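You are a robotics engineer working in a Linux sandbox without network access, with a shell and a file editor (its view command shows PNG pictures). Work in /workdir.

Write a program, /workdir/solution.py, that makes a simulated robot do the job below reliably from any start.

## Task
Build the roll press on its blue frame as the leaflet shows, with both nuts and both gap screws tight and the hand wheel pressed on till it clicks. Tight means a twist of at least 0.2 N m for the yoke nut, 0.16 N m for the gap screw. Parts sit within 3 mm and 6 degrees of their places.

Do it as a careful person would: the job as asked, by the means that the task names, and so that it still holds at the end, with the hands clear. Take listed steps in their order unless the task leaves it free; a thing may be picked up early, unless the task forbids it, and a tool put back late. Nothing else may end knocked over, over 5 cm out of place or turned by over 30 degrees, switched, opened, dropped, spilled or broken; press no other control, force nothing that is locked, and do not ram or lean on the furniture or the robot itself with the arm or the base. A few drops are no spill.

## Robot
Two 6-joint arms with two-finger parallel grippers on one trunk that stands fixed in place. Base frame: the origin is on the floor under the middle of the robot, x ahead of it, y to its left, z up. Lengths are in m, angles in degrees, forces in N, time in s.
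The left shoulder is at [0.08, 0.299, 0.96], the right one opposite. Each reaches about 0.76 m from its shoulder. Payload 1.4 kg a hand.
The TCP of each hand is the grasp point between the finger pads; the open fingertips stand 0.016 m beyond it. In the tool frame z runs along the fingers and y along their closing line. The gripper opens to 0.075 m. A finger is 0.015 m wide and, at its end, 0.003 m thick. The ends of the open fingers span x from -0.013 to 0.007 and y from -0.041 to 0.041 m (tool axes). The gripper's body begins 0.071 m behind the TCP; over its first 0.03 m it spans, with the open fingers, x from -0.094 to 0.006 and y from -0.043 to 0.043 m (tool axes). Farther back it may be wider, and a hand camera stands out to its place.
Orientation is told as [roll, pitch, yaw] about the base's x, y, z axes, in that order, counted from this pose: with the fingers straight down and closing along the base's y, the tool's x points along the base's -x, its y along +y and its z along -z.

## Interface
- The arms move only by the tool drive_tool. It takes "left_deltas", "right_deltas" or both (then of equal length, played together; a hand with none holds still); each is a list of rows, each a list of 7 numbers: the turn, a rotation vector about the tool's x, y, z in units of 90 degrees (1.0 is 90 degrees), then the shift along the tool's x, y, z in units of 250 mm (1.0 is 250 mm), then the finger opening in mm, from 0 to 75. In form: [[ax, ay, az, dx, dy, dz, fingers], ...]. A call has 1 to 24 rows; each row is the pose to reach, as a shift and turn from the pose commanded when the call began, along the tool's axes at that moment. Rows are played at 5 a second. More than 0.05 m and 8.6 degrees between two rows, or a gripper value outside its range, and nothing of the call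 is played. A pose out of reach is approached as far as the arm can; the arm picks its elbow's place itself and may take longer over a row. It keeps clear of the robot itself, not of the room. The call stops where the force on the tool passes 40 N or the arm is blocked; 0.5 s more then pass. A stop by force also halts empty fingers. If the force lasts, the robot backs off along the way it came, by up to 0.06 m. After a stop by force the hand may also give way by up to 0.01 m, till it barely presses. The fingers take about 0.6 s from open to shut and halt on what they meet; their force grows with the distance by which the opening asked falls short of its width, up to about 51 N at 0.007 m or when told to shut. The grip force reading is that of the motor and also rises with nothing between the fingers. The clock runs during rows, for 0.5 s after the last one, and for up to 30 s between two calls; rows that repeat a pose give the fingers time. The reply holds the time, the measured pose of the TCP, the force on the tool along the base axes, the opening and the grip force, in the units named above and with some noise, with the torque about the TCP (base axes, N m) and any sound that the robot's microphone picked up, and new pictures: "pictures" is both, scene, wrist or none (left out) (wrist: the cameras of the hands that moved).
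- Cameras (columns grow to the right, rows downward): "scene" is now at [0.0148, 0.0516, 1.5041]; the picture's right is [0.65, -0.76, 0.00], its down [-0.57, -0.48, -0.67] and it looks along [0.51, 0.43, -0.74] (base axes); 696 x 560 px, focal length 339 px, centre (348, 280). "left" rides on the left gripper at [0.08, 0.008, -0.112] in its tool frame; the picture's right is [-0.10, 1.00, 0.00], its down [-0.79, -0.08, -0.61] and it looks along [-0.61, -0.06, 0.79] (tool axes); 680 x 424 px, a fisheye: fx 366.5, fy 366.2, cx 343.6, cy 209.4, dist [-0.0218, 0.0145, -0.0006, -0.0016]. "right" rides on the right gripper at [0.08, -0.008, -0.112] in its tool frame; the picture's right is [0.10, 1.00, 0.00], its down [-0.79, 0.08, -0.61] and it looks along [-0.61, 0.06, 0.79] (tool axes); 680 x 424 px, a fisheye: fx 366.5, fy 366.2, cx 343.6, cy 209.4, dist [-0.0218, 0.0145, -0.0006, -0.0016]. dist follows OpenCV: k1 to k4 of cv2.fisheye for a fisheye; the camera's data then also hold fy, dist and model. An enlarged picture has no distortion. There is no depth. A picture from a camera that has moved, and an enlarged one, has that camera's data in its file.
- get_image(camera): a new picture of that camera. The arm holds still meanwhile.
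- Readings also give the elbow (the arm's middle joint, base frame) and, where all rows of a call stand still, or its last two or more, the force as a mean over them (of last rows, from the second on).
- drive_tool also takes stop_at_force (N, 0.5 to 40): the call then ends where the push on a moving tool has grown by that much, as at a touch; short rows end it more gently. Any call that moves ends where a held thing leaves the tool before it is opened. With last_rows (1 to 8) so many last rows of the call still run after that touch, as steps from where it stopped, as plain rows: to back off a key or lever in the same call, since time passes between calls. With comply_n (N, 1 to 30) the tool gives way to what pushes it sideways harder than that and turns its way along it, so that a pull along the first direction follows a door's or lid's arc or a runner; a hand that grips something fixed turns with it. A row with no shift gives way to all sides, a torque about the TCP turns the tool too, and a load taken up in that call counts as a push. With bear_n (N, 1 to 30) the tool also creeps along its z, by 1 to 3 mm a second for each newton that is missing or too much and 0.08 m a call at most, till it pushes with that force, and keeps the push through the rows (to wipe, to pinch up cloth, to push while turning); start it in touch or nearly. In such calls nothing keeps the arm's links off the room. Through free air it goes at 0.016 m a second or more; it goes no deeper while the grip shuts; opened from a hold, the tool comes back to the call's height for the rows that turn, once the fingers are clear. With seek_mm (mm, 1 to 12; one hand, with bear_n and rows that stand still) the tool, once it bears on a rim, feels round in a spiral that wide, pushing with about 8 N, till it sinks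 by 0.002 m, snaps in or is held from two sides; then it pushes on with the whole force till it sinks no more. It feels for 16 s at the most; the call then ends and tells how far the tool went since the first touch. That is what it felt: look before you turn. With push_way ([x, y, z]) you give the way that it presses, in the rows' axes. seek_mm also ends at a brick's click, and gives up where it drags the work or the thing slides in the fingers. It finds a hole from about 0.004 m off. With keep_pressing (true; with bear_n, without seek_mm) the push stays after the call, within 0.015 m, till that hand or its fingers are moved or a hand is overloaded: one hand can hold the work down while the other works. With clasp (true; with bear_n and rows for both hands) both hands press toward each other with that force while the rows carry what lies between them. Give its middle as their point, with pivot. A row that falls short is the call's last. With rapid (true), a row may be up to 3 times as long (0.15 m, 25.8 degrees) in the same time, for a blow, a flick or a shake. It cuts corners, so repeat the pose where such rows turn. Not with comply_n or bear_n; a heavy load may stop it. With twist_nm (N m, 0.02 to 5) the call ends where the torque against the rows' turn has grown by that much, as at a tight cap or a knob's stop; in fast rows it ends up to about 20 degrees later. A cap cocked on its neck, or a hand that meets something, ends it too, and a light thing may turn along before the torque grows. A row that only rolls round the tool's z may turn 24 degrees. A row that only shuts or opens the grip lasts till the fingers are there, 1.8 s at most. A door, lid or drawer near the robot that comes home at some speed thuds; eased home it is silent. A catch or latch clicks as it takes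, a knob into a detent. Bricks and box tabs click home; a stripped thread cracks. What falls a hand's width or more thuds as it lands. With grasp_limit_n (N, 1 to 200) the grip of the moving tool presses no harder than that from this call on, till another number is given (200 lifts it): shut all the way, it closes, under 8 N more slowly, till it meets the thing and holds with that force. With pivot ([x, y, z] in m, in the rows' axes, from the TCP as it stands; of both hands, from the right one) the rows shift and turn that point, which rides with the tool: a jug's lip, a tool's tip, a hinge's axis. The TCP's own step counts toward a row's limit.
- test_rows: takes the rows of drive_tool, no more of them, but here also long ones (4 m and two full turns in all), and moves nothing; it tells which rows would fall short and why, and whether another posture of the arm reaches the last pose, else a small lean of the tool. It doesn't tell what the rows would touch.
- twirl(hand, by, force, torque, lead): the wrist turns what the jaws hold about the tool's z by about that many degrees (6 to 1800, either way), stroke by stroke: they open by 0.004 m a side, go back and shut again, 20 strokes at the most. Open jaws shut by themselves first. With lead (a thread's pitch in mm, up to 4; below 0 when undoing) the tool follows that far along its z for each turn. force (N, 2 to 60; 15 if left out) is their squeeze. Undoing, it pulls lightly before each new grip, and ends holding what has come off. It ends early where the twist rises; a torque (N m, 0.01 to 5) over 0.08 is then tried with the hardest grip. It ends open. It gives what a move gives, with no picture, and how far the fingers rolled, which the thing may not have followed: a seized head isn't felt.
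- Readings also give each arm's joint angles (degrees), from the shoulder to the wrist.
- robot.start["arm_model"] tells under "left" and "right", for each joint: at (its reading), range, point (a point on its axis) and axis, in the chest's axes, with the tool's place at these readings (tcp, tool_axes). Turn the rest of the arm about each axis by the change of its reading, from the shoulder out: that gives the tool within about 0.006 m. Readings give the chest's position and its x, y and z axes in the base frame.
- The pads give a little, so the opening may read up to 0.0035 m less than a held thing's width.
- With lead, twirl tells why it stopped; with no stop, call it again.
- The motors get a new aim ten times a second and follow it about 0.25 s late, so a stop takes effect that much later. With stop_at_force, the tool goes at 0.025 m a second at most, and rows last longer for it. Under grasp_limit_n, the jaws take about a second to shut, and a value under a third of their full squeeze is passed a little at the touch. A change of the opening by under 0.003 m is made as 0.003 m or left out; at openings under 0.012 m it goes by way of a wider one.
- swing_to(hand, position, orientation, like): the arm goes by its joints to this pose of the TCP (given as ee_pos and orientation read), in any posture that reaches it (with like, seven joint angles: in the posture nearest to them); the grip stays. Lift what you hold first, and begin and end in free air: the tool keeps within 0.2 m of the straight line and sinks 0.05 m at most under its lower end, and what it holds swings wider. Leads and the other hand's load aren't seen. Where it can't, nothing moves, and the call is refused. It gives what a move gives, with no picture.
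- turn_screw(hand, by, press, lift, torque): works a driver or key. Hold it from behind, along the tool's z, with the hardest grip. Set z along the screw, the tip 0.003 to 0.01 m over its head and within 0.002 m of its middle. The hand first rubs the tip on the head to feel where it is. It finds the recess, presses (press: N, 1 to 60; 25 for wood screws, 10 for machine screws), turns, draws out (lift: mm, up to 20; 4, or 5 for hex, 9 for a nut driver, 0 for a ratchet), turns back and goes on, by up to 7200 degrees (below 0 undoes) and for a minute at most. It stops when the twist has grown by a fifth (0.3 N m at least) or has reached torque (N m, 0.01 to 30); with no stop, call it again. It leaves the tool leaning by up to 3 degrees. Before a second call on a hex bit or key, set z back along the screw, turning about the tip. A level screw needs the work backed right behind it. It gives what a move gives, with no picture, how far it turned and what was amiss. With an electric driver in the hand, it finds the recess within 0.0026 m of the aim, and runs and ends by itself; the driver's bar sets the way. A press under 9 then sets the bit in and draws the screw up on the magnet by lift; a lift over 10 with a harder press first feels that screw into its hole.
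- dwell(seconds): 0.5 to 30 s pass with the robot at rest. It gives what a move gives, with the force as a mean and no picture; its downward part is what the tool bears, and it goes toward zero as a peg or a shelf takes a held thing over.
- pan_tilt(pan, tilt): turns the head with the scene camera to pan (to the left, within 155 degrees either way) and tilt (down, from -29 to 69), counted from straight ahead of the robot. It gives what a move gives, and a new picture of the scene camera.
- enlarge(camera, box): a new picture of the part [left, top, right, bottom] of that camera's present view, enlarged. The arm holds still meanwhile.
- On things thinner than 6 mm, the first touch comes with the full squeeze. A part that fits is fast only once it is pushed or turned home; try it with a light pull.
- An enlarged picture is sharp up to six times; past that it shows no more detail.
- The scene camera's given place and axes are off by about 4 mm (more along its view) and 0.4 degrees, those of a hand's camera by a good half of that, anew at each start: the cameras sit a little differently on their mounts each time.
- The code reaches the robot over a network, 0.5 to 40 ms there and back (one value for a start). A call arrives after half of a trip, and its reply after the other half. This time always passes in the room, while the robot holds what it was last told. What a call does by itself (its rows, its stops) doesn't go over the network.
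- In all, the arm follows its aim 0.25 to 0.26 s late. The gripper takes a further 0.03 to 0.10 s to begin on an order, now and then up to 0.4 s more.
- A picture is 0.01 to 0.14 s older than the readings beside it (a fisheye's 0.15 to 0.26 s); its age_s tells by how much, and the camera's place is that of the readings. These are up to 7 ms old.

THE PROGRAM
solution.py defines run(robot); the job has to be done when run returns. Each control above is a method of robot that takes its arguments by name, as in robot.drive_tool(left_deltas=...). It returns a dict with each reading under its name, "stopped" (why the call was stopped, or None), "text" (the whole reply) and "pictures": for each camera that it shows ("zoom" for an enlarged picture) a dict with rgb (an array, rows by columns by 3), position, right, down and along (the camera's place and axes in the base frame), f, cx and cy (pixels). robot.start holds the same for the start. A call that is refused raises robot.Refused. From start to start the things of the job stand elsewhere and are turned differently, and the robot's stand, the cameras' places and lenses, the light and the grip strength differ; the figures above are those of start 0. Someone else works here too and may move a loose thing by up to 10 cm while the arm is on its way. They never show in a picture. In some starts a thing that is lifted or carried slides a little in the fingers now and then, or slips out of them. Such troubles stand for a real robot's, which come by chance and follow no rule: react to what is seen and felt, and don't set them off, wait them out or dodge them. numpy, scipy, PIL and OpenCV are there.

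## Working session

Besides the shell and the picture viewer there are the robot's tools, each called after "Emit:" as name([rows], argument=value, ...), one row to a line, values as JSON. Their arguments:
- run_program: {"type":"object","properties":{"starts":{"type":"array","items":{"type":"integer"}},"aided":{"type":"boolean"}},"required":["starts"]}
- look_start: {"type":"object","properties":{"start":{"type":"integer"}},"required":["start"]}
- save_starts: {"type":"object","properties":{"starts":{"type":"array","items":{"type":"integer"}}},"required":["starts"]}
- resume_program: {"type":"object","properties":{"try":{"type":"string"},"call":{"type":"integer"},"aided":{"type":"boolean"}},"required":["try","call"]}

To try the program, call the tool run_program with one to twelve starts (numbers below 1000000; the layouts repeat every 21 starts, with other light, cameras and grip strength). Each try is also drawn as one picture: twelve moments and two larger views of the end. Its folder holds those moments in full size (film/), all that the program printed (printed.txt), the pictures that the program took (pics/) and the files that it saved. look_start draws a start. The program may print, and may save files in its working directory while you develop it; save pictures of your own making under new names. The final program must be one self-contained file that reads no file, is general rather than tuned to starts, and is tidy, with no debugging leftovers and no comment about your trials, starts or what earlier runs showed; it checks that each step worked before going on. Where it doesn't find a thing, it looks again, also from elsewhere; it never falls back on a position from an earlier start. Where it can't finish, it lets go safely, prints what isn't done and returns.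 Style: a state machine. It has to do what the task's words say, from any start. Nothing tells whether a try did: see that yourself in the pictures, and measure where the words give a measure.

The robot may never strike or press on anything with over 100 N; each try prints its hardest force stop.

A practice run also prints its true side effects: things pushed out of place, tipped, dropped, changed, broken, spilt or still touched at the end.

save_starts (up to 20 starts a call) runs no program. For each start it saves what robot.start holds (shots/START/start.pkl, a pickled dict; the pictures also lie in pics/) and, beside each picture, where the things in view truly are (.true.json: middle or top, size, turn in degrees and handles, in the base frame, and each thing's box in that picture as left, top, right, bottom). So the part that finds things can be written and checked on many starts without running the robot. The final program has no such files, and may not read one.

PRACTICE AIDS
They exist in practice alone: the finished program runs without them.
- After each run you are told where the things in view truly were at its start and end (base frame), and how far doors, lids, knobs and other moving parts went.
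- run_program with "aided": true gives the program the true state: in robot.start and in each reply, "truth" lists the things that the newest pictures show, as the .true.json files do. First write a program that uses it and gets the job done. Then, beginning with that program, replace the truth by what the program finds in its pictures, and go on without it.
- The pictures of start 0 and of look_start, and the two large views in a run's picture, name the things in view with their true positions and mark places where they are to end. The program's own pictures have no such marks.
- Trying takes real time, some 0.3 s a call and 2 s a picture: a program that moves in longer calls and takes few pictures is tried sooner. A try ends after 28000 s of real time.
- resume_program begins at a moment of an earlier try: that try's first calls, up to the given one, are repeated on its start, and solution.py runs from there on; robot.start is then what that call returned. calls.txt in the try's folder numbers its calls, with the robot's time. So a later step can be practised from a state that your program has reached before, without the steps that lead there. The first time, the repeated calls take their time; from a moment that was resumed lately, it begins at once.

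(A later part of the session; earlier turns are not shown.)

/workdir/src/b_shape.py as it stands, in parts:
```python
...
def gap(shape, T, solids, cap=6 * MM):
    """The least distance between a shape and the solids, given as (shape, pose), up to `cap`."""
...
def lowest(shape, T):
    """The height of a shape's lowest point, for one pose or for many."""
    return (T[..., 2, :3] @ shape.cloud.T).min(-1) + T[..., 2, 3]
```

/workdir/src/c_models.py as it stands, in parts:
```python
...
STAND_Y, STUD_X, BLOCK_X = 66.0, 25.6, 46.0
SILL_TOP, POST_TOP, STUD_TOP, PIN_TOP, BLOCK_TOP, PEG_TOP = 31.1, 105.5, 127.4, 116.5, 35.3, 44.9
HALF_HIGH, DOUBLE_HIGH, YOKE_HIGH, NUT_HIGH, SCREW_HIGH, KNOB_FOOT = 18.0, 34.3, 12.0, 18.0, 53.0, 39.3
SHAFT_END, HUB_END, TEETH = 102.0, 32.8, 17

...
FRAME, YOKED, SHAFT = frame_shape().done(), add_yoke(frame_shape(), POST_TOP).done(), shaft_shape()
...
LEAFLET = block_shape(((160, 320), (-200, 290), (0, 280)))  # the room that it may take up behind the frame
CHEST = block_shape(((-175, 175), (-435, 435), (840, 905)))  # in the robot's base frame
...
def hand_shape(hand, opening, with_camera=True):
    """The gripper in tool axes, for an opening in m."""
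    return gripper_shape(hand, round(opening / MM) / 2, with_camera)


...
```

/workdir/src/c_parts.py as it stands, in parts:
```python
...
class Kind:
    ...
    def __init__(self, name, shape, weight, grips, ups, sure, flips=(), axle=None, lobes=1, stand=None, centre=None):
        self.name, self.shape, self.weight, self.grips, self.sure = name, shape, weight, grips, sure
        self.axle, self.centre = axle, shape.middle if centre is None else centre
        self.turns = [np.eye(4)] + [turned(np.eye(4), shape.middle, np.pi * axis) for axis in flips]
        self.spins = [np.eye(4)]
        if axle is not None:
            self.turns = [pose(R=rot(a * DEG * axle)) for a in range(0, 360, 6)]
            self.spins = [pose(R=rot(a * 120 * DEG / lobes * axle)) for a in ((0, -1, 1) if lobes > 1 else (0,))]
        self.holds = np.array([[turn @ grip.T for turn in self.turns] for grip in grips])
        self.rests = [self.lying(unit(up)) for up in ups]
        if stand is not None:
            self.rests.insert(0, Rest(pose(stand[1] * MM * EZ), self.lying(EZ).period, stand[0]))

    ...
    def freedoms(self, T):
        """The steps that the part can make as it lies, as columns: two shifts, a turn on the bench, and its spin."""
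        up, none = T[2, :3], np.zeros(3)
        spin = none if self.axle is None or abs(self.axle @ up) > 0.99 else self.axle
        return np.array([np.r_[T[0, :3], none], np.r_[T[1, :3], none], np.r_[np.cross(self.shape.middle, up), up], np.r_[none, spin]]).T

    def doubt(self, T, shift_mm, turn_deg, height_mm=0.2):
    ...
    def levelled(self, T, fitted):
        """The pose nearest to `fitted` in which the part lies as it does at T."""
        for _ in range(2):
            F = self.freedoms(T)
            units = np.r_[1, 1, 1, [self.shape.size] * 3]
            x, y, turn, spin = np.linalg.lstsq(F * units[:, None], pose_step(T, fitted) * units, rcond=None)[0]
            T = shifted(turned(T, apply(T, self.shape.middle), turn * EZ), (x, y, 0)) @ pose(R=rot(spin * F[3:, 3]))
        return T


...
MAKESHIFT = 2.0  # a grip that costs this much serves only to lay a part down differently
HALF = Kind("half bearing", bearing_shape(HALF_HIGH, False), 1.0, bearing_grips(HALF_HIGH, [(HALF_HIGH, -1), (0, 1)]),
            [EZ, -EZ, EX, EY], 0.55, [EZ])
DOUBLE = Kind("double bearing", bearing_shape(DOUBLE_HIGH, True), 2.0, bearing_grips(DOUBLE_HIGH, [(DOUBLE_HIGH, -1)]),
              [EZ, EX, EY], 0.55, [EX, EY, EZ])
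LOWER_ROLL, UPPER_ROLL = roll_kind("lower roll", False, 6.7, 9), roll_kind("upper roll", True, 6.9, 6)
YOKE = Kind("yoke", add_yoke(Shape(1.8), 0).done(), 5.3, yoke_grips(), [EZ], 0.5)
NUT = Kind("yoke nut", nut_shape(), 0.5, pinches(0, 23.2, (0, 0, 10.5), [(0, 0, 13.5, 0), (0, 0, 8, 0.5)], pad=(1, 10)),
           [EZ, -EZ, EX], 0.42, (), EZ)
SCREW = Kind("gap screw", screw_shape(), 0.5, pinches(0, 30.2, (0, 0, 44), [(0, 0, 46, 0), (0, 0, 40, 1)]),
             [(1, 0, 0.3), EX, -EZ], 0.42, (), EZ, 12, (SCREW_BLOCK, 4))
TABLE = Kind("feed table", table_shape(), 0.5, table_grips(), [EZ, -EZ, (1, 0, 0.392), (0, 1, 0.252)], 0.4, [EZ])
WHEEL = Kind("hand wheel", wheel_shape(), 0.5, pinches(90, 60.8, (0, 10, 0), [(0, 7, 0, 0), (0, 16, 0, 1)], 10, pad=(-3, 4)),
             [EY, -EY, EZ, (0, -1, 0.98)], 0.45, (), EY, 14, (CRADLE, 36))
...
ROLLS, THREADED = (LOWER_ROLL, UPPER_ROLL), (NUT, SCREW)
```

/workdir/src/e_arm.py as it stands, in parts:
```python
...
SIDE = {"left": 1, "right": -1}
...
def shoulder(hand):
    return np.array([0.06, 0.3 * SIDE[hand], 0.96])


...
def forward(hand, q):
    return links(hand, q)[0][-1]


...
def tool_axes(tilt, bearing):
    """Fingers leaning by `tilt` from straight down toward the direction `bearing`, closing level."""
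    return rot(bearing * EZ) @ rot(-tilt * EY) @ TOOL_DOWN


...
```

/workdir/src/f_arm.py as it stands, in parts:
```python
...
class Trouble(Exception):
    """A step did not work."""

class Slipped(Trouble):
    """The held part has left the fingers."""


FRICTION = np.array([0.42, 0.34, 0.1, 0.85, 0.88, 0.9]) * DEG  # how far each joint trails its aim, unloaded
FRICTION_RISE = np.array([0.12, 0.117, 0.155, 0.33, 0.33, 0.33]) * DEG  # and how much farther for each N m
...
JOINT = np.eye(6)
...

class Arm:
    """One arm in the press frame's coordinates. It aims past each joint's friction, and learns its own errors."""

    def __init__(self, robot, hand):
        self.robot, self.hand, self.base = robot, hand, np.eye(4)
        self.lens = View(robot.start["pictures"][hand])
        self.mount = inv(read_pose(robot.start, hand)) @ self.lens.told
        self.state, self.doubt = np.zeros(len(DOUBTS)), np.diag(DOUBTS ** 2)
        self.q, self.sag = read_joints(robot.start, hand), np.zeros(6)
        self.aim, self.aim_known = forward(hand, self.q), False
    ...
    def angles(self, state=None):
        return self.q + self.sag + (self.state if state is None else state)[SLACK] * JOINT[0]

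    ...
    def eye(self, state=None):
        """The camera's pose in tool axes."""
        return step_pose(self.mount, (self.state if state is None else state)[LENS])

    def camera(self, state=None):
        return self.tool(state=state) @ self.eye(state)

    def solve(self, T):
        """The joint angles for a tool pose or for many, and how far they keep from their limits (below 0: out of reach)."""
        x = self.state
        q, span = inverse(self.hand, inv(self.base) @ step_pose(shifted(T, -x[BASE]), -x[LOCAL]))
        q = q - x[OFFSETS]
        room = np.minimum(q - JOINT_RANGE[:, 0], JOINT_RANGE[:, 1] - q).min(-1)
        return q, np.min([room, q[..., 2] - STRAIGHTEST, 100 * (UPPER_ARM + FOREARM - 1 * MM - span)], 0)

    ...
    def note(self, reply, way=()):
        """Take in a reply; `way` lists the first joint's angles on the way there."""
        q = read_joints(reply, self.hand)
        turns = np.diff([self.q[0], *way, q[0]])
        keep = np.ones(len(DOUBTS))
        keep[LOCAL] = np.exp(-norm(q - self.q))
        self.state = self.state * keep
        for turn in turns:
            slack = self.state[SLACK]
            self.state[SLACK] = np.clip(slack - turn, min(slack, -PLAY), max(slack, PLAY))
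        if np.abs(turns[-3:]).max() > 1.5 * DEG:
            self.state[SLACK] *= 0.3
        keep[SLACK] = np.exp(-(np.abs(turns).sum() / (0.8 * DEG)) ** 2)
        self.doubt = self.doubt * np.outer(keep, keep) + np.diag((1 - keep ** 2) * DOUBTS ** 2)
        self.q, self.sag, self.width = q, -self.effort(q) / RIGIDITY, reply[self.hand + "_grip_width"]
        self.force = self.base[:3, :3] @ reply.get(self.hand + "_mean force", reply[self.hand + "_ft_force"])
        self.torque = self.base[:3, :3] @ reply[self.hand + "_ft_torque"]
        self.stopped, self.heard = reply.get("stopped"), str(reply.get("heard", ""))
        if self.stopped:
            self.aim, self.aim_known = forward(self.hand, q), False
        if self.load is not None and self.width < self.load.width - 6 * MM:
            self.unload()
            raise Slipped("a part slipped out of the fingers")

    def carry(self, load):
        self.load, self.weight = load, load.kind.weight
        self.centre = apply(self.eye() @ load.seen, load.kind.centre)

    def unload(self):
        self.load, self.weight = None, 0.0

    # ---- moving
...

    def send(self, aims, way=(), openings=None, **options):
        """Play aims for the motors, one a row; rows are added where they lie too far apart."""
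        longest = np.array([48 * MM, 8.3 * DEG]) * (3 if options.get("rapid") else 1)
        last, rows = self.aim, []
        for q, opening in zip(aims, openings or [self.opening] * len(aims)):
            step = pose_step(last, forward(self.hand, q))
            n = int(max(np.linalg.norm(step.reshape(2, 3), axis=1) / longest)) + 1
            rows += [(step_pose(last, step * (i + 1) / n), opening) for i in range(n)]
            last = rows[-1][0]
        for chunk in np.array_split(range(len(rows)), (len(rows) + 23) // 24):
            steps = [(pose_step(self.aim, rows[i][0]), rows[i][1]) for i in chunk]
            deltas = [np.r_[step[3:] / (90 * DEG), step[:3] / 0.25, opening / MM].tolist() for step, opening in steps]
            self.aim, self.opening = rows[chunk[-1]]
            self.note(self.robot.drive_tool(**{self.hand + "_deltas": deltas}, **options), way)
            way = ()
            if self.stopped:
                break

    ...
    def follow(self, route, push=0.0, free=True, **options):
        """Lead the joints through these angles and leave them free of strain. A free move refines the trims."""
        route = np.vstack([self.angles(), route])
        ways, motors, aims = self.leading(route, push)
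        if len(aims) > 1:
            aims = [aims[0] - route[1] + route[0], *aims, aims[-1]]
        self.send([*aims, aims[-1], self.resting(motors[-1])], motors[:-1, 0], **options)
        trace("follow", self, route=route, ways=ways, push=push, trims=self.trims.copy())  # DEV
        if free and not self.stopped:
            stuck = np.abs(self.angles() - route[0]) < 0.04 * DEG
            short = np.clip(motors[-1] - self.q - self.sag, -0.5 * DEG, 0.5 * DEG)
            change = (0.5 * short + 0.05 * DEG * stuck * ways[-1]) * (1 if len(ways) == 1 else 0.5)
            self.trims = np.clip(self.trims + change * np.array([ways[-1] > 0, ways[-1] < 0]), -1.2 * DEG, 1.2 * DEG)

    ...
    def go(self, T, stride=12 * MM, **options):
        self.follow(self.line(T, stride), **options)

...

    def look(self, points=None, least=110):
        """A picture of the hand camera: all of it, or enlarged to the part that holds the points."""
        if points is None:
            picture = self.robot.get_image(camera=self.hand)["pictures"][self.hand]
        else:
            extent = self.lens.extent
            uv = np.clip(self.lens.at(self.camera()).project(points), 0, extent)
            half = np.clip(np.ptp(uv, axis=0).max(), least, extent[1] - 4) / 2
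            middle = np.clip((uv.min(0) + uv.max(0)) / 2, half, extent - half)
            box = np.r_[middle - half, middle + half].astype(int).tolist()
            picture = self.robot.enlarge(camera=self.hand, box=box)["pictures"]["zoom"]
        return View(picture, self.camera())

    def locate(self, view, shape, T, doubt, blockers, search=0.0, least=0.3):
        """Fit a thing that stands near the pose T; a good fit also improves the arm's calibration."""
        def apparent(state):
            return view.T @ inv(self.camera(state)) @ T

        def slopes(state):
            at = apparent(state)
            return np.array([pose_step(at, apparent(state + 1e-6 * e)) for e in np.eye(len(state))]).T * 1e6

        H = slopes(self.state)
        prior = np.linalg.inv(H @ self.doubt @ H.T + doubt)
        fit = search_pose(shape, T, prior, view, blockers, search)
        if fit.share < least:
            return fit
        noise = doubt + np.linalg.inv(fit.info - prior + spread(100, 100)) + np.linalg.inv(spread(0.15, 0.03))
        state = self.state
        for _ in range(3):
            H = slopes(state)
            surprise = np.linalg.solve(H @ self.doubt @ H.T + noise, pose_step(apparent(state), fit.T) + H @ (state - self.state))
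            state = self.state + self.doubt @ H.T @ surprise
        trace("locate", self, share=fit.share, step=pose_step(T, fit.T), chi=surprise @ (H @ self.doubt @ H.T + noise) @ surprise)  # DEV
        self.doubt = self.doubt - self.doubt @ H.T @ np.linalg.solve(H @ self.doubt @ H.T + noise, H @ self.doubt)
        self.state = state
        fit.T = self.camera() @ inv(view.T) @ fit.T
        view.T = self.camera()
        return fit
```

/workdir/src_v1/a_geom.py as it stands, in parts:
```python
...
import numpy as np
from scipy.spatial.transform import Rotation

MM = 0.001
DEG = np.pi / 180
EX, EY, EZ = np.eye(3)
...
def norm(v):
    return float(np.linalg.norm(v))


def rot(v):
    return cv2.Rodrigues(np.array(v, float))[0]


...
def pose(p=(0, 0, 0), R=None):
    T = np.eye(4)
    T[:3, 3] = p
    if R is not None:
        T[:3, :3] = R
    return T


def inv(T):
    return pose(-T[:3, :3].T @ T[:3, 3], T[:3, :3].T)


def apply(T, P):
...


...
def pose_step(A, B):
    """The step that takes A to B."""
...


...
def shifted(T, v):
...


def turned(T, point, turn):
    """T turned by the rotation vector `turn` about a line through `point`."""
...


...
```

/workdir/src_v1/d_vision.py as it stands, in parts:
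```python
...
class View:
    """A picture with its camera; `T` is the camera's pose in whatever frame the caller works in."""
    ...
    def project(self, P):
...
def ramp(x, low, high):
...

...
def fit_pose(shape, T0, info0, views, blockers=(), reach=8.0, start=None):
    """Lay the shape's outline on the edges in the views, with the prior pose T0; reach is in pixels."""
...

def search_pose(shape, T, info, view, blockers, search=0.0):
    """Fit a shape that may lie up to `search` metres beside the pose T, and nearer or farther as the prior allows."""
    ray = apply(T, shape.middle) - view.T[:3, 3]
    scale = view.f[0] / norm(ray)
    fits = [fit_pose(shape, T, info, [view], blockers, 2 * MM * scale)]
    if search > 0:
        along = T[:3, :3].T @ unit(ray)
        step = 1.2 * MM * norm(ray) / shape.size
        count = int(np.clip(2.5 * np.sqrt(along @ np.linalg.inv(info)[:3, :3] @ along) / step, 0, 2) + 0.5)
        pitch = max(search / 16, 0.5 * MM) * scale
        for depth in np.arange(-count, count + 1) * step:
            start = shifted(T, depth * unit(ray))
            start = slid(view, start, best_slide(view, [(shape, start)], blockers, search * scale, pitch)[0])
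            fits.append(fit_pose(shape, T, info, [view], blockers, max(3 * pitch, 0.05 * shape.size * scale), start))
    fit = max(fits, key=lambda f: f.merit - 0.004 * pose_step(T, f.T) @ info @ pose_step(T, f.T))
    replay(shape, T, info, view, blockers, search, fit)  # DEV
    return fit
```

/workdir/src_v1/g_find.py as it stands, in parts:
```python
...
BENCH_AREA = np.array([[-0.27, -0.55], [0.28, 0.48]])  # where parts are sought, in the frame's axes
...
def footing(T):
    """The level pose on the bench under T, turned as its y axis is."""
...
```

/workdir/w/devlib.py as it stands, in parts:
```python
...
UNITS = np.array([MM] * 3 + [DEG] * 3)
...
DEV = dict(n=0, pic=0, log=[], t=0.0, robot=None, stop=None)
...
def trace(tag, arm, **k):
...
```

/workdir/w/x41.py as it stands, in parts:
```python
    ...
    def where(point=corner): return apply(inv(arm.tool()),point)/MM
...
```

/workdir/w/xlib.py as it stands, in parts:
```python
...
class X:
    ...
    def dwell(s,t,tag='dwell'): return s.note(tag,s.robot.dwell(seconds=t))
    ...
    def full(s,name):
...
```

```bash
cd /workdir && python3 - <<'E'
s=open('src/f_arm.py').read()
s=s.replace('''class Arm:
''','''class Load:
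    """A part in a hand: its width between the fingers, and its pose as the hand camera sees it."""

    def __init__(self, kind, width, seen):
        self.kind, self.width, self.seen = kind, width, seen


class Arm:
''',1)
s=s.replace('''        if self.load is not None and self.width < self.load.width - 6 * MM:
            self.unload()
            raise Slipped("a part slipped out of the fingers")

    def carry(self, load):
        self.load, self.weight = load, load.kind.weight
        self.centre = apply(self.eye() @ load.seen, load.kind.centre)

    def unload(self):
        self.load, self.weight = None, 0.0
''','''        if self.load and (self.width < self.load.width - 6 * MM or "left the tool" in str(self.stopped)):
            self.unload()
            raise Trouble("a part slipped out of the fingers")

    # ---- what it holds

    def take(self, kind, hold):
        """The fingers have shut on a part, with the tool at `hold` in the part's axes."""
        self.load = Load(kind, self.width, inv(hold @ self.eye()))
        self.weight, self.centre = kind.weight, apply(inv(hold), kind.centre)

    def unload(self):
        self.load, self.weight = None, 0.0

    def hold(self):
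        return inv(self.eye() @ self.load.seen)

    def held(self):
        return self.camera() @ self.load.seen
''')
s=s.replace('''class Slipped(Trouble):
    """The held part has left the fingers."""


''','')
s=s.replace('''        trace("follow", self, route=route, ways=ways, push=push, trims=self.trims.copy())  # DEV
        if free and not self.stopped:
''','''        if free and not self.stopped and np.abs(self.angles() - route[-1]).max() > 2 * DEG:
            self.wait()
        trace("follow", self, route=route, ways=ways, push=push, trims=self.trims.copy())  # DEV
        if free and not self.stopped:
''')
s=s.replace('''    def send(self, aims''','''    def wait(self):
        self.note(self.robot.dwell(seconds=0.7))

    def send(self, aims''')
old=s[s.index('    def look(self'):s.index('    def locate(')]
new='''    def picture(self, points, least):
        if points is None:
            return View(self.robot.get_image(camera=self.hand)["pictures"][self.hand], self.camera())
        extent = self.lens.extent
        uv = np.clip(self.lens.at(self.camera()).project(points), 0, extent)
        half = np.clip(np.ptp(uv, axis=0).max(), least, extent[1] - 4) / 2
        middle = np.clip((uv.min(0) + uv.max(0)) / 2, half, extent - half)
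        box = np.r_[middle - half, middle + half].astype(int).tolist()
        return View(self.robot.enlarge(camera=self.hand, box=box)["pictures"]["zoom"], self.camera())

    def look(self, points=None, least=110):
        """A picture of the hand camera at rest: all of it, or enlarged to the part that holds the points."""
        for _ in range(3):
            view = self.picture(points, least)
            drift = pose_step(forward(self.hand, self.q) @ self.mount, view.told)
            if norm(drift[:3]) < 0.6 * MM and norm(drift[3:]) < 0.25 * DEG:
                break
            note("  drift", drift / UNITS)  # DEV
            self.wait()
        return view

'''
s=s.replace(old,new)
s=s.replace('''    def locate(self, view, shape, T, doubt, blockers, search=0.0, least=0.3):''','''    def locate(self, view, shape, T, doubt, blockers, search, least, guesses=()):''')
s=s.replace('''search_pose(shape, T, prior, view, blockers, search)''','''search_pose(shape, T, prior, view, blockers, search, guesses)''')
open('src/f_arm.py','w').write(s)

s=open('src/d_vision.py').read()
s=s.replace('''def search_pose(shape, T, info, view, blockers, search=0.0):
    """Fit a shape that may lie up to `search` metres beside the pose T, and nearer or farther as the prior allows."""
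''','''def search_pose(shape, T, info, view, blockers, search=0.0, guesses=()):
    """Fit a shape that may lie up to `search` metres beside the pose T, and nearer or farther as the prior allows.
    The guesses are steps from the best fit to poses that look much like it."""
    def worth(fit):
        step = pose_step(T, fit.T)
        return fit.merit - 0.004 * step @ info @ step

''')
s=s.replace('''    fit = max(fits, key=lambda f: f.merit - 0.004 * pose_step(T, f.T) @ info @ pose_step(T, f.T))
''','''    fit = max(fits, key=worth)
    fit = max([fit] + [fit_pose(shape, T, info, [view], blockers, 2 * MM * scale, fit.T @ guess) for guess in guesses], key=worth)
''')
open('src/d_vision.py','w').write(s)

s=open('src/c_parts.py').read()
s=s.replace('''        self.spins = [np.eye(4)]
        if axle is not None:
            self.turns = [pose(R=rot(a * DEG * axle)) for a in range(0, 360, 6)]
            self.spins = [pose(R=rot(a * 120 * DEG / lobes * axle)) for a in ((0, -1, 1) if lobes > 1 else (0,))]
''','''        if axle is not None:
            self.turns = [pose(R=rot(a * DEG * axle)) for a in range(0, 360, 6)]
        spins = [pose(R=rot(a * 120 * DEG / lobes * axle)) for a in (-1, 1) if lobes > 1]
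        slides = [pose(a * MM * axle) @ spin for a in (-3, 3) for spin in [np.eye(4)] + spins if lobes == TEETH]
        self.spins, self.guesses = spins, spins + slides
''')
s=s.replace('''        up, none = T[2, :3], np.zeros(3)
        spin = none if self.axle is None or abs(self.axle @ up) > 0.99 else self.axle
        return np.array([np.r_[T[0, :3], none], np.r_[T[1, :3], none], np.r_[np.cross(self.shape.middle, up), up], np.r_[none, spin]]).T
''','''        up, none = T[2, :3], np.zeros(3)
        return np.array([np.r_[T[0, :3], none], np.r_[T[1, :3], none], np.r_[np.cross(self.shape.middle, up), up], self.spin]).T
''')
s=s.replace('''        self.axle, self.centre = axle, shape.middle if centre is None else centre
''','''        self.axle, self.centre = axle, shape.middle if centre is None else centre
        self.spin = np.zeros(6) if axle is None else np.r_[0, 0, 0, axle]
''')
s=s.replace('''pose_step(T, fitted) * units, rcond=None)[0]''','''pose_step(T, fitted) * units, rcond=1e-4)[0]''')
open('src/c_parts.py','w').write(s)
E
cat > src/h_plan.py <<'E'
# ---------------------------------------------------------------- what goes where

class Seat:
    """A place for a part. Counted back along `way`: from where it comes straight on, where it meets its guides,
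    and how far short it may be let go."""

    def __init__(self, kind, name, T, approach, entry=0.0, drop=0.0, way=-EZ):
        self.kind, self.name, self.T, self.way = kind, name, T, way
        self.approach, self.entry, self.drop = approach * MM, entry * MM, drop * MM

    def at(self, rise):
        return shifted(self.T, -rise * self.way)


def press_seats():
    """The seats in the order of the leaflet."""
    lower, upper = SILL_TOP + HALF_HIGH, SILL_TOP + HALF_HIGH + DOUBLE_HIGH
    yoke_top, over = POST_TOP + YOKE_HIGH, turned(np.eye(4), HALF.shape.middle, np.pi * EY)

    def seat(kind, name, x, y, z, clear, guides, drop=0, turn=np.eye(4)):
        return Seat(kind, name, pose(np.array([x, y, z]) * MM) @ turn, clear - z, guides - z, drop)

    def pair(kind, name, x, z, guides, drop=0, turn=np.eye(4)):
        return [seat(kind, f"{side} {name}", -s * x, s * STAND_Y, z, STUD_TOP + 8, guides, drop, turn) for side, s in SIDE.items()]

    return [*pair(HALF, "lower half bearing", 0, SILL_TOP, POST_TOP, 45),
            seat(LOWER_ROLL, "lower roll", 0, 0, lower, STUD_TOP + 16, lower + 7),
            *pair(DOUBLE, "double bearing", 0, lower, POST_TOP, 28),
            seat(UPPER_ROLL, "upper roll", 0, 0, upper, STUD_TOP + 16, upper + 7),
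            *pair(HALF, "upper half bearing", 0, upper, POST_TOP, 13, over),
            seat(YOKE, "yoke", 0, 0, POST_TOP, STUD_TOP + 20, STUD_TOP, 5),
            *pair(NUT, "yoke nut", STUD_X, yoke_top, STUD_TOP),
            *pair(SCREW, "gap screw", 0, upper + HALF_HIGH, yoke_top),
            seat(TABLE, "front feed table", -BLOCK_X, 0, BLOCK_TOP, 55, PEG_TOP, 5),
            seat(TABLE, "rear feed table", BLOCK_X, 0, BLOCK_TOP, 85, PEG_TOP, 7.5),
            Seat(WHEEL, "hand wheel", pose(np.array([0, -HUB_SEAT - HUB_END, upper]) * MM), SHAFT_END - HUB_SEAT + 10,
                 SHAFT_END - HUB_SEAT, 0, EY)]


class Bench:
    """What stands where: the press as far as it is built, the loose parts, their stands, the leaflet, the robot's chest."""

    def __init__(self, base):
        self.base = base
        self.press, self.parts, self.stands = [(FRAME, np.eye(4))], [], []
        self.top = list(FRAME.cloud[:4, :2])  # points that are known to lie on the bench

    def add(self, part):
        self.parts.append(part)
        self.top.append(part.middle()[:2])
        place = footing(part.T)
        if part.stand and all(norm((place - T)[:3, 3]) > 15 * MM for _, T in self.stands):
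            self.stands.append((part.stand, place))

    def visible(self, without=None):
        return self.press + self.stands + [(p.kind.shape, p.T) for p in self.parts if p is not without]

    def solids(self, without=None):
        return self.visible(without) + [(LEAFLET, np.eye(4)), (CHEST, self.base)]

    def free_spots(self, size, without, count=6):
        """Places with room for a part of this size, well apart, the roomiest first."""
        hull = cv2.convexHull(np.float32(self.top))
        grid = np.stack(np.meshgrid(*[np.arange(*span, 0.015) for span in BENCH_AREA.T]), -1).reshape(-1, 2)
        grid = grid[[cv2.pointPolygonTest(hull, tuple(p), True) > 0.01 for p in grid]]
        taken = np.vstack([apply(T, shape.skin)[:, :2] for shape, T in self.visible(without)])
        room = np.where((np.abs(grid) < FRAME.high[:2]).all(1), 0, cKDTree(taken).query(grid)[0])
        spots = []
        for i in np.argsort(0.15 * grid[:, 0] - np.minimum(room, size + 0.05)):
            if room[i] > min(size, 0.035) + 0.01 and all(norm(grid[i] - spot[:2]) > 0.07 for spot in spots):
                spots.append(np.r_[grid[i], 0])
        return spots[:count]


# ---------------------------------------------------------------- choosing arms and grips

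def posture_cost(arm, tools, steps):
    """For many tool poses: the cost of standing in each, and after each of the steps; inf where out of reach."""
    room = np.min([arm.solve(step @ tools)[1] for step in steps], 0)
    tilt = np.arctan2(-tools[..., 2, 0], -tools[..., 2, 2]) / DEG
    cost = 2 * (1 - ramp(room, 0, 15 * DEG)) ** 2 + 2 * tools[..., 2, 1] ** 2
    return np.where(room < 0, np.inf, cost + 1.5 * (np.maximum(tilt - 20, 0) / 35) ** 2 + np.maximum(10 - tilt, 0) / 60)


def crowding(least, limit):
    """The cost of passing so near to something."""
    return np.inf if least < limit else 3 * max(0, 1 - least / (6 * MM)) ** 2


def hover_over(kind):
    """How far the hand rises from a grip until the part, or the fingers, are clear."""
    return {SCREW: 40, WHEEL: 55, YOKE: 30}.get(kind, 38) * MM


class Station:
    """A pose in which a part is taken or left. Its costs for each arm, grip and turn of the part count the arm's
    posture at first; what the hand may run into is added where a plan asks for it."""

    def __init__(self, arms, kind, T, steps, solids, holds):
        self.arms, self.kind, self.T, self.solids, self.holds = arms, kind, T, solids, holds
        self.costs, self.checked = np.full((len(arms),) + holds.shape[:2], np.inf, np.float32), {}
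        tools = T @ holds
        fit = (tools[..., 2, 2] < -0.2) & (np.abs(tools[..., 2, 1]) < 0.65)
        fit[fit] = lowest(hand_shape("left", 0), tools[fit]) > -0.5 * MM
        for costs, arm in zip(self.costs, arms):
            costs[fit] = posture_cost(arm, tools[fit], steps)

    def check(self, a, g, grip):
        """The full cost of the cheapest turn for an arm and a grip, the hold, and the rise at which to let go."""
        t = int(self.costs[a, g].argmin())
        if (a, g, t) not in self.checked:
            cost, self.checked[a, g, t] = self.hindrance(self.arms[a].hand, grip, self.holds[g, t])
            self.costs[a, g, t] += cost
        return self.costs[a, g, t], self.holds[g, t], self.checked[a, g, t]


class Spot(Station):
    """A station on the bench."""

    def __init__(self, arms, kind, T, solids, holds, vacant=False):
        super().__init__(arms, kind, T, [np.eye(4), pose(hover_over(kind) * EZ)], solids, holds)
        self.vacant = vacant

    def hindrance(self, hand, grip, hold):
        if self.vacant and gap(self.kind.shape, self.T, self.solids, 10 * MM) < 10 * MM:
            self.costs[:] = np.inf
        shape, T = hand_shape(hand, grip.wide), self.T @ hold
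        least = lowest(shape, T) + 2 * MM
        for rise in (0, 12, 25, 40):
            if least >= 1.5 * MM:
                least = min(least, gap(shape, shifted(T, rise * MM * EZ), self.solids + [(self.kind.shape, self.T)]))
        return crowding(least, 1.5 * MM), 0.0


class Berth(Station):
    """A station in the press. A threaded part must also be turned there."""

    def __init__(self, arms, seat, solids, holds):
        self.seat = seat
        self.turns = [turned(np.eye(4), seat.T[:3, 3], -a * FIRST_STROKE * EZ) for a in (0.5, 1) if seat.kind in THREADED]
        steps = [pose(-rise * seat.way) for rise in (seat.drop / 2, seat.approach)] + self.turns
        super().__init__(arms, seat.kind, seat.T, steps, solids, holds)

    def hindrance(self, hand, grip, hold):
        seat, shape = self.seat, hand_shape(hand, grip.loose)
        limit = -0.5 * MM if seat.kind is TABLE else 1.5 * MM
        least, best = 6 * MM, (np.inf, 0.0)
        rises = np.arange(seat.drop, seat.approach, 12 * MM)[1:]
        for T in [turn @ seat.T for turn in self.turns] + [seat.at(rise) for rise in [seat.drop, *rises, seat.approach]]:
            if least >= limit:
                least = min(least, gap(shape, T @ hold, self.solids))
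        for rise in np.linspace(seat.drop, 0, 1 + min(12, int(seat.drop / MM))):
            if crowding(least, limit) < best[0]:
                least = min(least, gap(shape, seat.at(rise) @ hold, self.solids))
                best = min(best, (crowding(least, limit) + 2 * rise / max(seat.drop, MM), rise))
        return best


class Move:
    """An arm takes a part with a grip and brings it to a seat. `take` and `give` are the tool's poses in the part's axes."""

    def __init__(self, arm, grip, part, take, seat, give, release):
        self.arm, self.grip, self.part, self.take = arm, grip, part, take
        self.seat, self.give, self.release = seat, give, release


def spare_spots(arms, kind, bench, without, holds):
    """All the ways to lay a part down on a free place of the bench."""
    solids = bench.solids(without)
    return [Spot(arms, kind, pose(at, rot(yaw * EZ)) @ rest.T, solids, holds, True)
            for at in bench.free_spots(kind.shape.size, without) for rest in kind.rests if rest.stand is None
            for yaw in np.arange(0, rest.period - 1e-6, 15 * DEG)]


def cheapest_path(costs, sources, fees, legs):
    """From a table of costs by station and by grip, with the goal in its last row: the total, and the legs as
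    (station, grip, station), from one of the first `sources` stations."""
    stages = costs[sources:-1]
    ahead, values = [costs[-1] + fees], []
    for _ in range(legs - 1):
        values.append((stages + ahead[-1]).min(1))
        ahead.append((stages + values[-1][:, None]).min(0) + fees + REGRIP)
    totals = costs[:sources] + np.array(ahead)[:, None]
    left, here, grip = np.unravel_index(totals.argmin(), totals.shape)
    path = []
    for leg in range(left - 1, -1, -1):
        stage = (stages[:, grip] + values[leg]).argmin()
        path.append((here, grip, sources + stage))
        here, grip = sources + stage, (stages[stage] + ahead[leg]).argmin()
    return totals.min(), path + [(here, grip, len(costs) - 1)]


def best_move(arms, parts, seat, bench, failed):
    """The first move on the cheapest way for one of the parts to the seat, or None. A part that no grip takes
    straight there is laid down on the way. Arms and grips that are listed as failed cost more."""
    kind, count = seat.kind, len(seat.kind.grips)
    fees = np.float32([grip.cost + 1.5 * failed.count((arm, grip)) for arm in arms for grip in kind.grips])
    stations = [Spot(arms, kind, part.T, bench.solids(part), kind.holds) for part in parts]
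    goal = Berth(arms, seat, bench.solids(parts[0] if len(parts) == 1 else None), kind.holds)
    goal.costs[:, [grip.cost >= MAKESHIFT for grip in kind.grips]] = np.inf
    bound, best = 60.0, None
    for legs in (1, 4):
        if legs > 1 and bound > REGRIP + 4:
            stations += spare_spots(arms, kind, bench, parts[0] if len(parts) == 1 else None, kind.holds)
        row = stations + [goal]
        costs = np.array([station.costs.min(-1).ravel() for station in row])
        for _ in range(1500):
            hope, path = cheapest_path(costs, len(parts), fees, legs if len(stations) > len(parts) else 1)
            if hope > bound - 0.3 * len(path):
                break
            ends = [[row[i].check(*divmod(k, count), kind.grips[k % count]) for i in (start, end)] for start, k, end in path]
            total = sum(take[0] + give[0] + fees[k] + REGRIP for (take, give), (_, k, _) in zip(ends, path)) - REGRIP
            if total < bound:
                (start, k, end), (take, give) = path[0], ends[0]
                target = seat if row[end] is goal else Seat(kind, "spare spot", row[end].T, hover_over(kind) / MM)
                bound, best = total, Move(arms[k // count], kind.grips[k % count], parts[start], take[1], target, *give[1:])
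                best.note = round(float(total), 1), [(arms[k // count].hand[0], int(k % count)) for _, k, _ in path], _  # DEV
            for i in {i for start, _, end in path for i in (start, end)}:
                costs[i] = row[i].costs.min(-1).ravel()
    return best


def best_set_down(move, bench):
    """A move that lays the part, as the arm now holds it, on a free place of the bench; or None."""
    arm, kind = move.arm, move.seat.kind
    spots = spare_spots([arm], kind, bench, None, np.array([[turn @ arm.hold() for turn in kind.turns]]))
    for _ in range(200 * bool(spots)):
        hopes = [spot.costs.min() + 3 * (1 - spot.T[2, :3] @ move.part.T[2, :3]) for spot in spots]
        spot = spots[int(np.argmin(hopes))]
        before = spot.costs.min()
        cost, give, _ = spot.check(0, 0, move.grip)
        if cost < before + 0.3:
            return Move(arm, move.grip, move.part, move.take, Seat(kind, "spare spot", spot.T, hover_over(kind) / MM), give, 0.0)
    return None


class Winding:
    """How an arm turns a threaded part: with this grip, in strokes from the bearing `high` to `low`."""

    def __init__(self, arm, seat, grip, solids):
        self.arm, self.seat, self.grip = arm, seat, grip
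        self.bias = np.zeros(3)  # by how much the hand must aim off to take the part in the middle
        shape, best, run = hand_shape(arm.hand, grip.loose), [0.0], []
        for bearing in np.arange(-180, 180, 5) * DEG:
            poses = np.array([self.tool(bearing, rise) for rise in (0, seat.approach)])
            free = arm.solve(poses)[1].min() > 8 * DEG and min(gap(shape, T, solids) for T in poses) > 3 * MM
            run = run + [bearing] if free else []
            best = max(best, run, key=len)
        spare = max(0, best[-1] - best[0] - 130 * DEG) / 2
        self.low, self.high = best[0] + spare, best[-1] - spare

    def tool(self, bearing, rise):
        return self.seat.at(rise) @ pose(R=rot(bearing * EZ)) @ pose(self.bias) @ self.grip.T

    def arc(self, first, last, rise, stride):
        """The joint angles from one bearing to another, with a gentle start and end."""
        pace = np.r_[0, 0.5, np.ones(max(1, int(abs(last - first) / stride))), 0.5]
        return self.arm.solve(np.array([self.tool(first + (last - first) * s, rise) for s in np.cumsum(pace) / pace.sum()]))[0]


def best_winding(arms, seat, solids):
    """The arm and grip with the longest stroke; of equal ones, the most upright."""
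    grips = [g for g in seat.kind.grips if g.cost == 0 and g.T[0, 2] > -0.01 and g.T[2, 2] < -0.3][::2]
    choices = [Winding(arm, seat, grip, solids) for grip in grips for arm in arms]
    return max(choices, key=lambda w: w.high - w.low - 25 * DEG * w.grip.T[0, 2] ** 3)


# ---------------------------------------------------------------- routes

def ascent(arm, q, bodies, height):
    """The joint angles on the way up from q until everything in the hand is above `height`."""
    route = [q]
    while len(route) < 30 and min(lowest(shape, arm.tool(route[-1]) @ place) for shape, place in bodies) < height:
        q, room = arm.solve(shifted(arm.tool(route[-1]), 10 * MM * EZ))
        route.append(q if room > 3 * DEG else route[-1] - 1 * DEG * JOINT[1])
    return route


def paced(arm, route, stride=32 * MM):
    """The route in even steps, one a row, with a gentle start and end."""
    poses = [arm.tool(q) for q in route]
    steps = np.array([pose_step(a, b) for a, b in zip(poses, poses[1:])]).reshape(-1, 2, 3)
    lengths = np.c_[np.linalg.norm(steps, axis=2) / (stride, 6.5 * DEG), np.abs(np.diff(route, axis=0)) / (6.5 * DEG)]
    along = np.r_[0, np.cumsum(lengths.max(1) + 1e-6)]
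    pace = np.ones(int(along[-1] + 2.3))
    pace[[0, -1]] = 0.35
    marks = np.cumsum(pace) / pace.sum() * along[-1]
    return np.array([np.interp(marks, along, joint) for joint in np.transpose(route)]).T


def passage(arm, goal, solids):
    """The lowest route to the joint angles `goal` that keeps the hand and its load clear of the solids."""
    def room(q):
        T = arm.tool(q)
        return min(min(gap(shape, T @ place, solids, 20 * MM), lowest(shape, T @ place)) for shape, place in bodies)

    bodies = [(hand_shape(arm.hand, max(arm.opening, arm.width)), np.eye(4))]
    if arm.load:
        bodies.append((arm.load.kind.shape, inv(arm.hold())))
    start = arm.angles()
    near = norm((arm.tool(goal) - arm.tool())[:2, 3]) < 50 * MM
    routes = []
    for height in np.array([0] * near + [80, 110, 140, 170, 200, 240]) * MM:
        up, down = ascent(arm, start, bodies, height), ascent(arm, goal, bodies, height)
        across = np.linspace(up[-1], down[-1], 3 + int(np.abs(up[-1] - down[-1]).max() / (2 * DEG)))
        route = up + list(across[1:-1]) + down[::-1]
        least = min(room(q) for q in across)
        routes.append((least, route))
        if least >= (min(room(start), room(goal)) - 1 * MM if height == 0 else 15 * MM):
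            return paced(arm, route)
    return paced(arm, max(routes, key=lambda r: r[0])[1])


def vantage(arm, target, solids, turn, least_tilt, distance):
    """A tool pose from which the hand camera looks straight at the target, turned so far from the arm's own
    direction; None if the arm reaches none."""
    toward = target - apply(arm.base, shoulder(arm.hand))
    for tilt in np.arange(least_tilt, least_tilt + 41, 5) * DEG:
        R = tool_axes(tilt, np.arctan2(toward[1], toward[0]) + turn * DEG)
        T = pose(target - R @ (arm.mount[:3, 3] + distance * arm.mount[:3, 2]), R)
        shape = hand_shape(arm.hand, 75 * MM)
        if arm.solve(T)[1] > 10 * DEG and min(lowest(shape, T), gap(shape, T, solids, 40 * MM)) >= 40 * MM:
            return T
    return None
E
sed -i 's/^from scipy.spatial.transform import Rotation/from scipy.spatial import cKDTree\nfrom scipy.spatial.transform import Rotation/' src/a_geom.py
sed -i 's/^SHAFT_END, HUB_END, TEETH = 102.0, 32.8, 17/SHAFT_END, HUB_SEAT, HUB_END, TEETH = 102.0, 81.5, 32.8, 17/' src/c_models.py
python3 - <<'E'
s=open('/workdir/src/h_plan.py').read()
s=s.replace('''# ---------------------------------------------------------------- choosing arms and grips

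''','''# ---------------------------------------------------------------- choosing arms and grips

REGRIP = 4.0  # the cost of laying a part down and taking it again
FIRST_STROKE = 90 * DEG


''')
open('/workdir/src/h_plan.py','w').write(s)
E
python3 - <<'E'
import cv2
im=cv2.imread('/workdir/w/leaf.png'); print(im.shape)
E
```

```text
(1480, 2040, 3)
```

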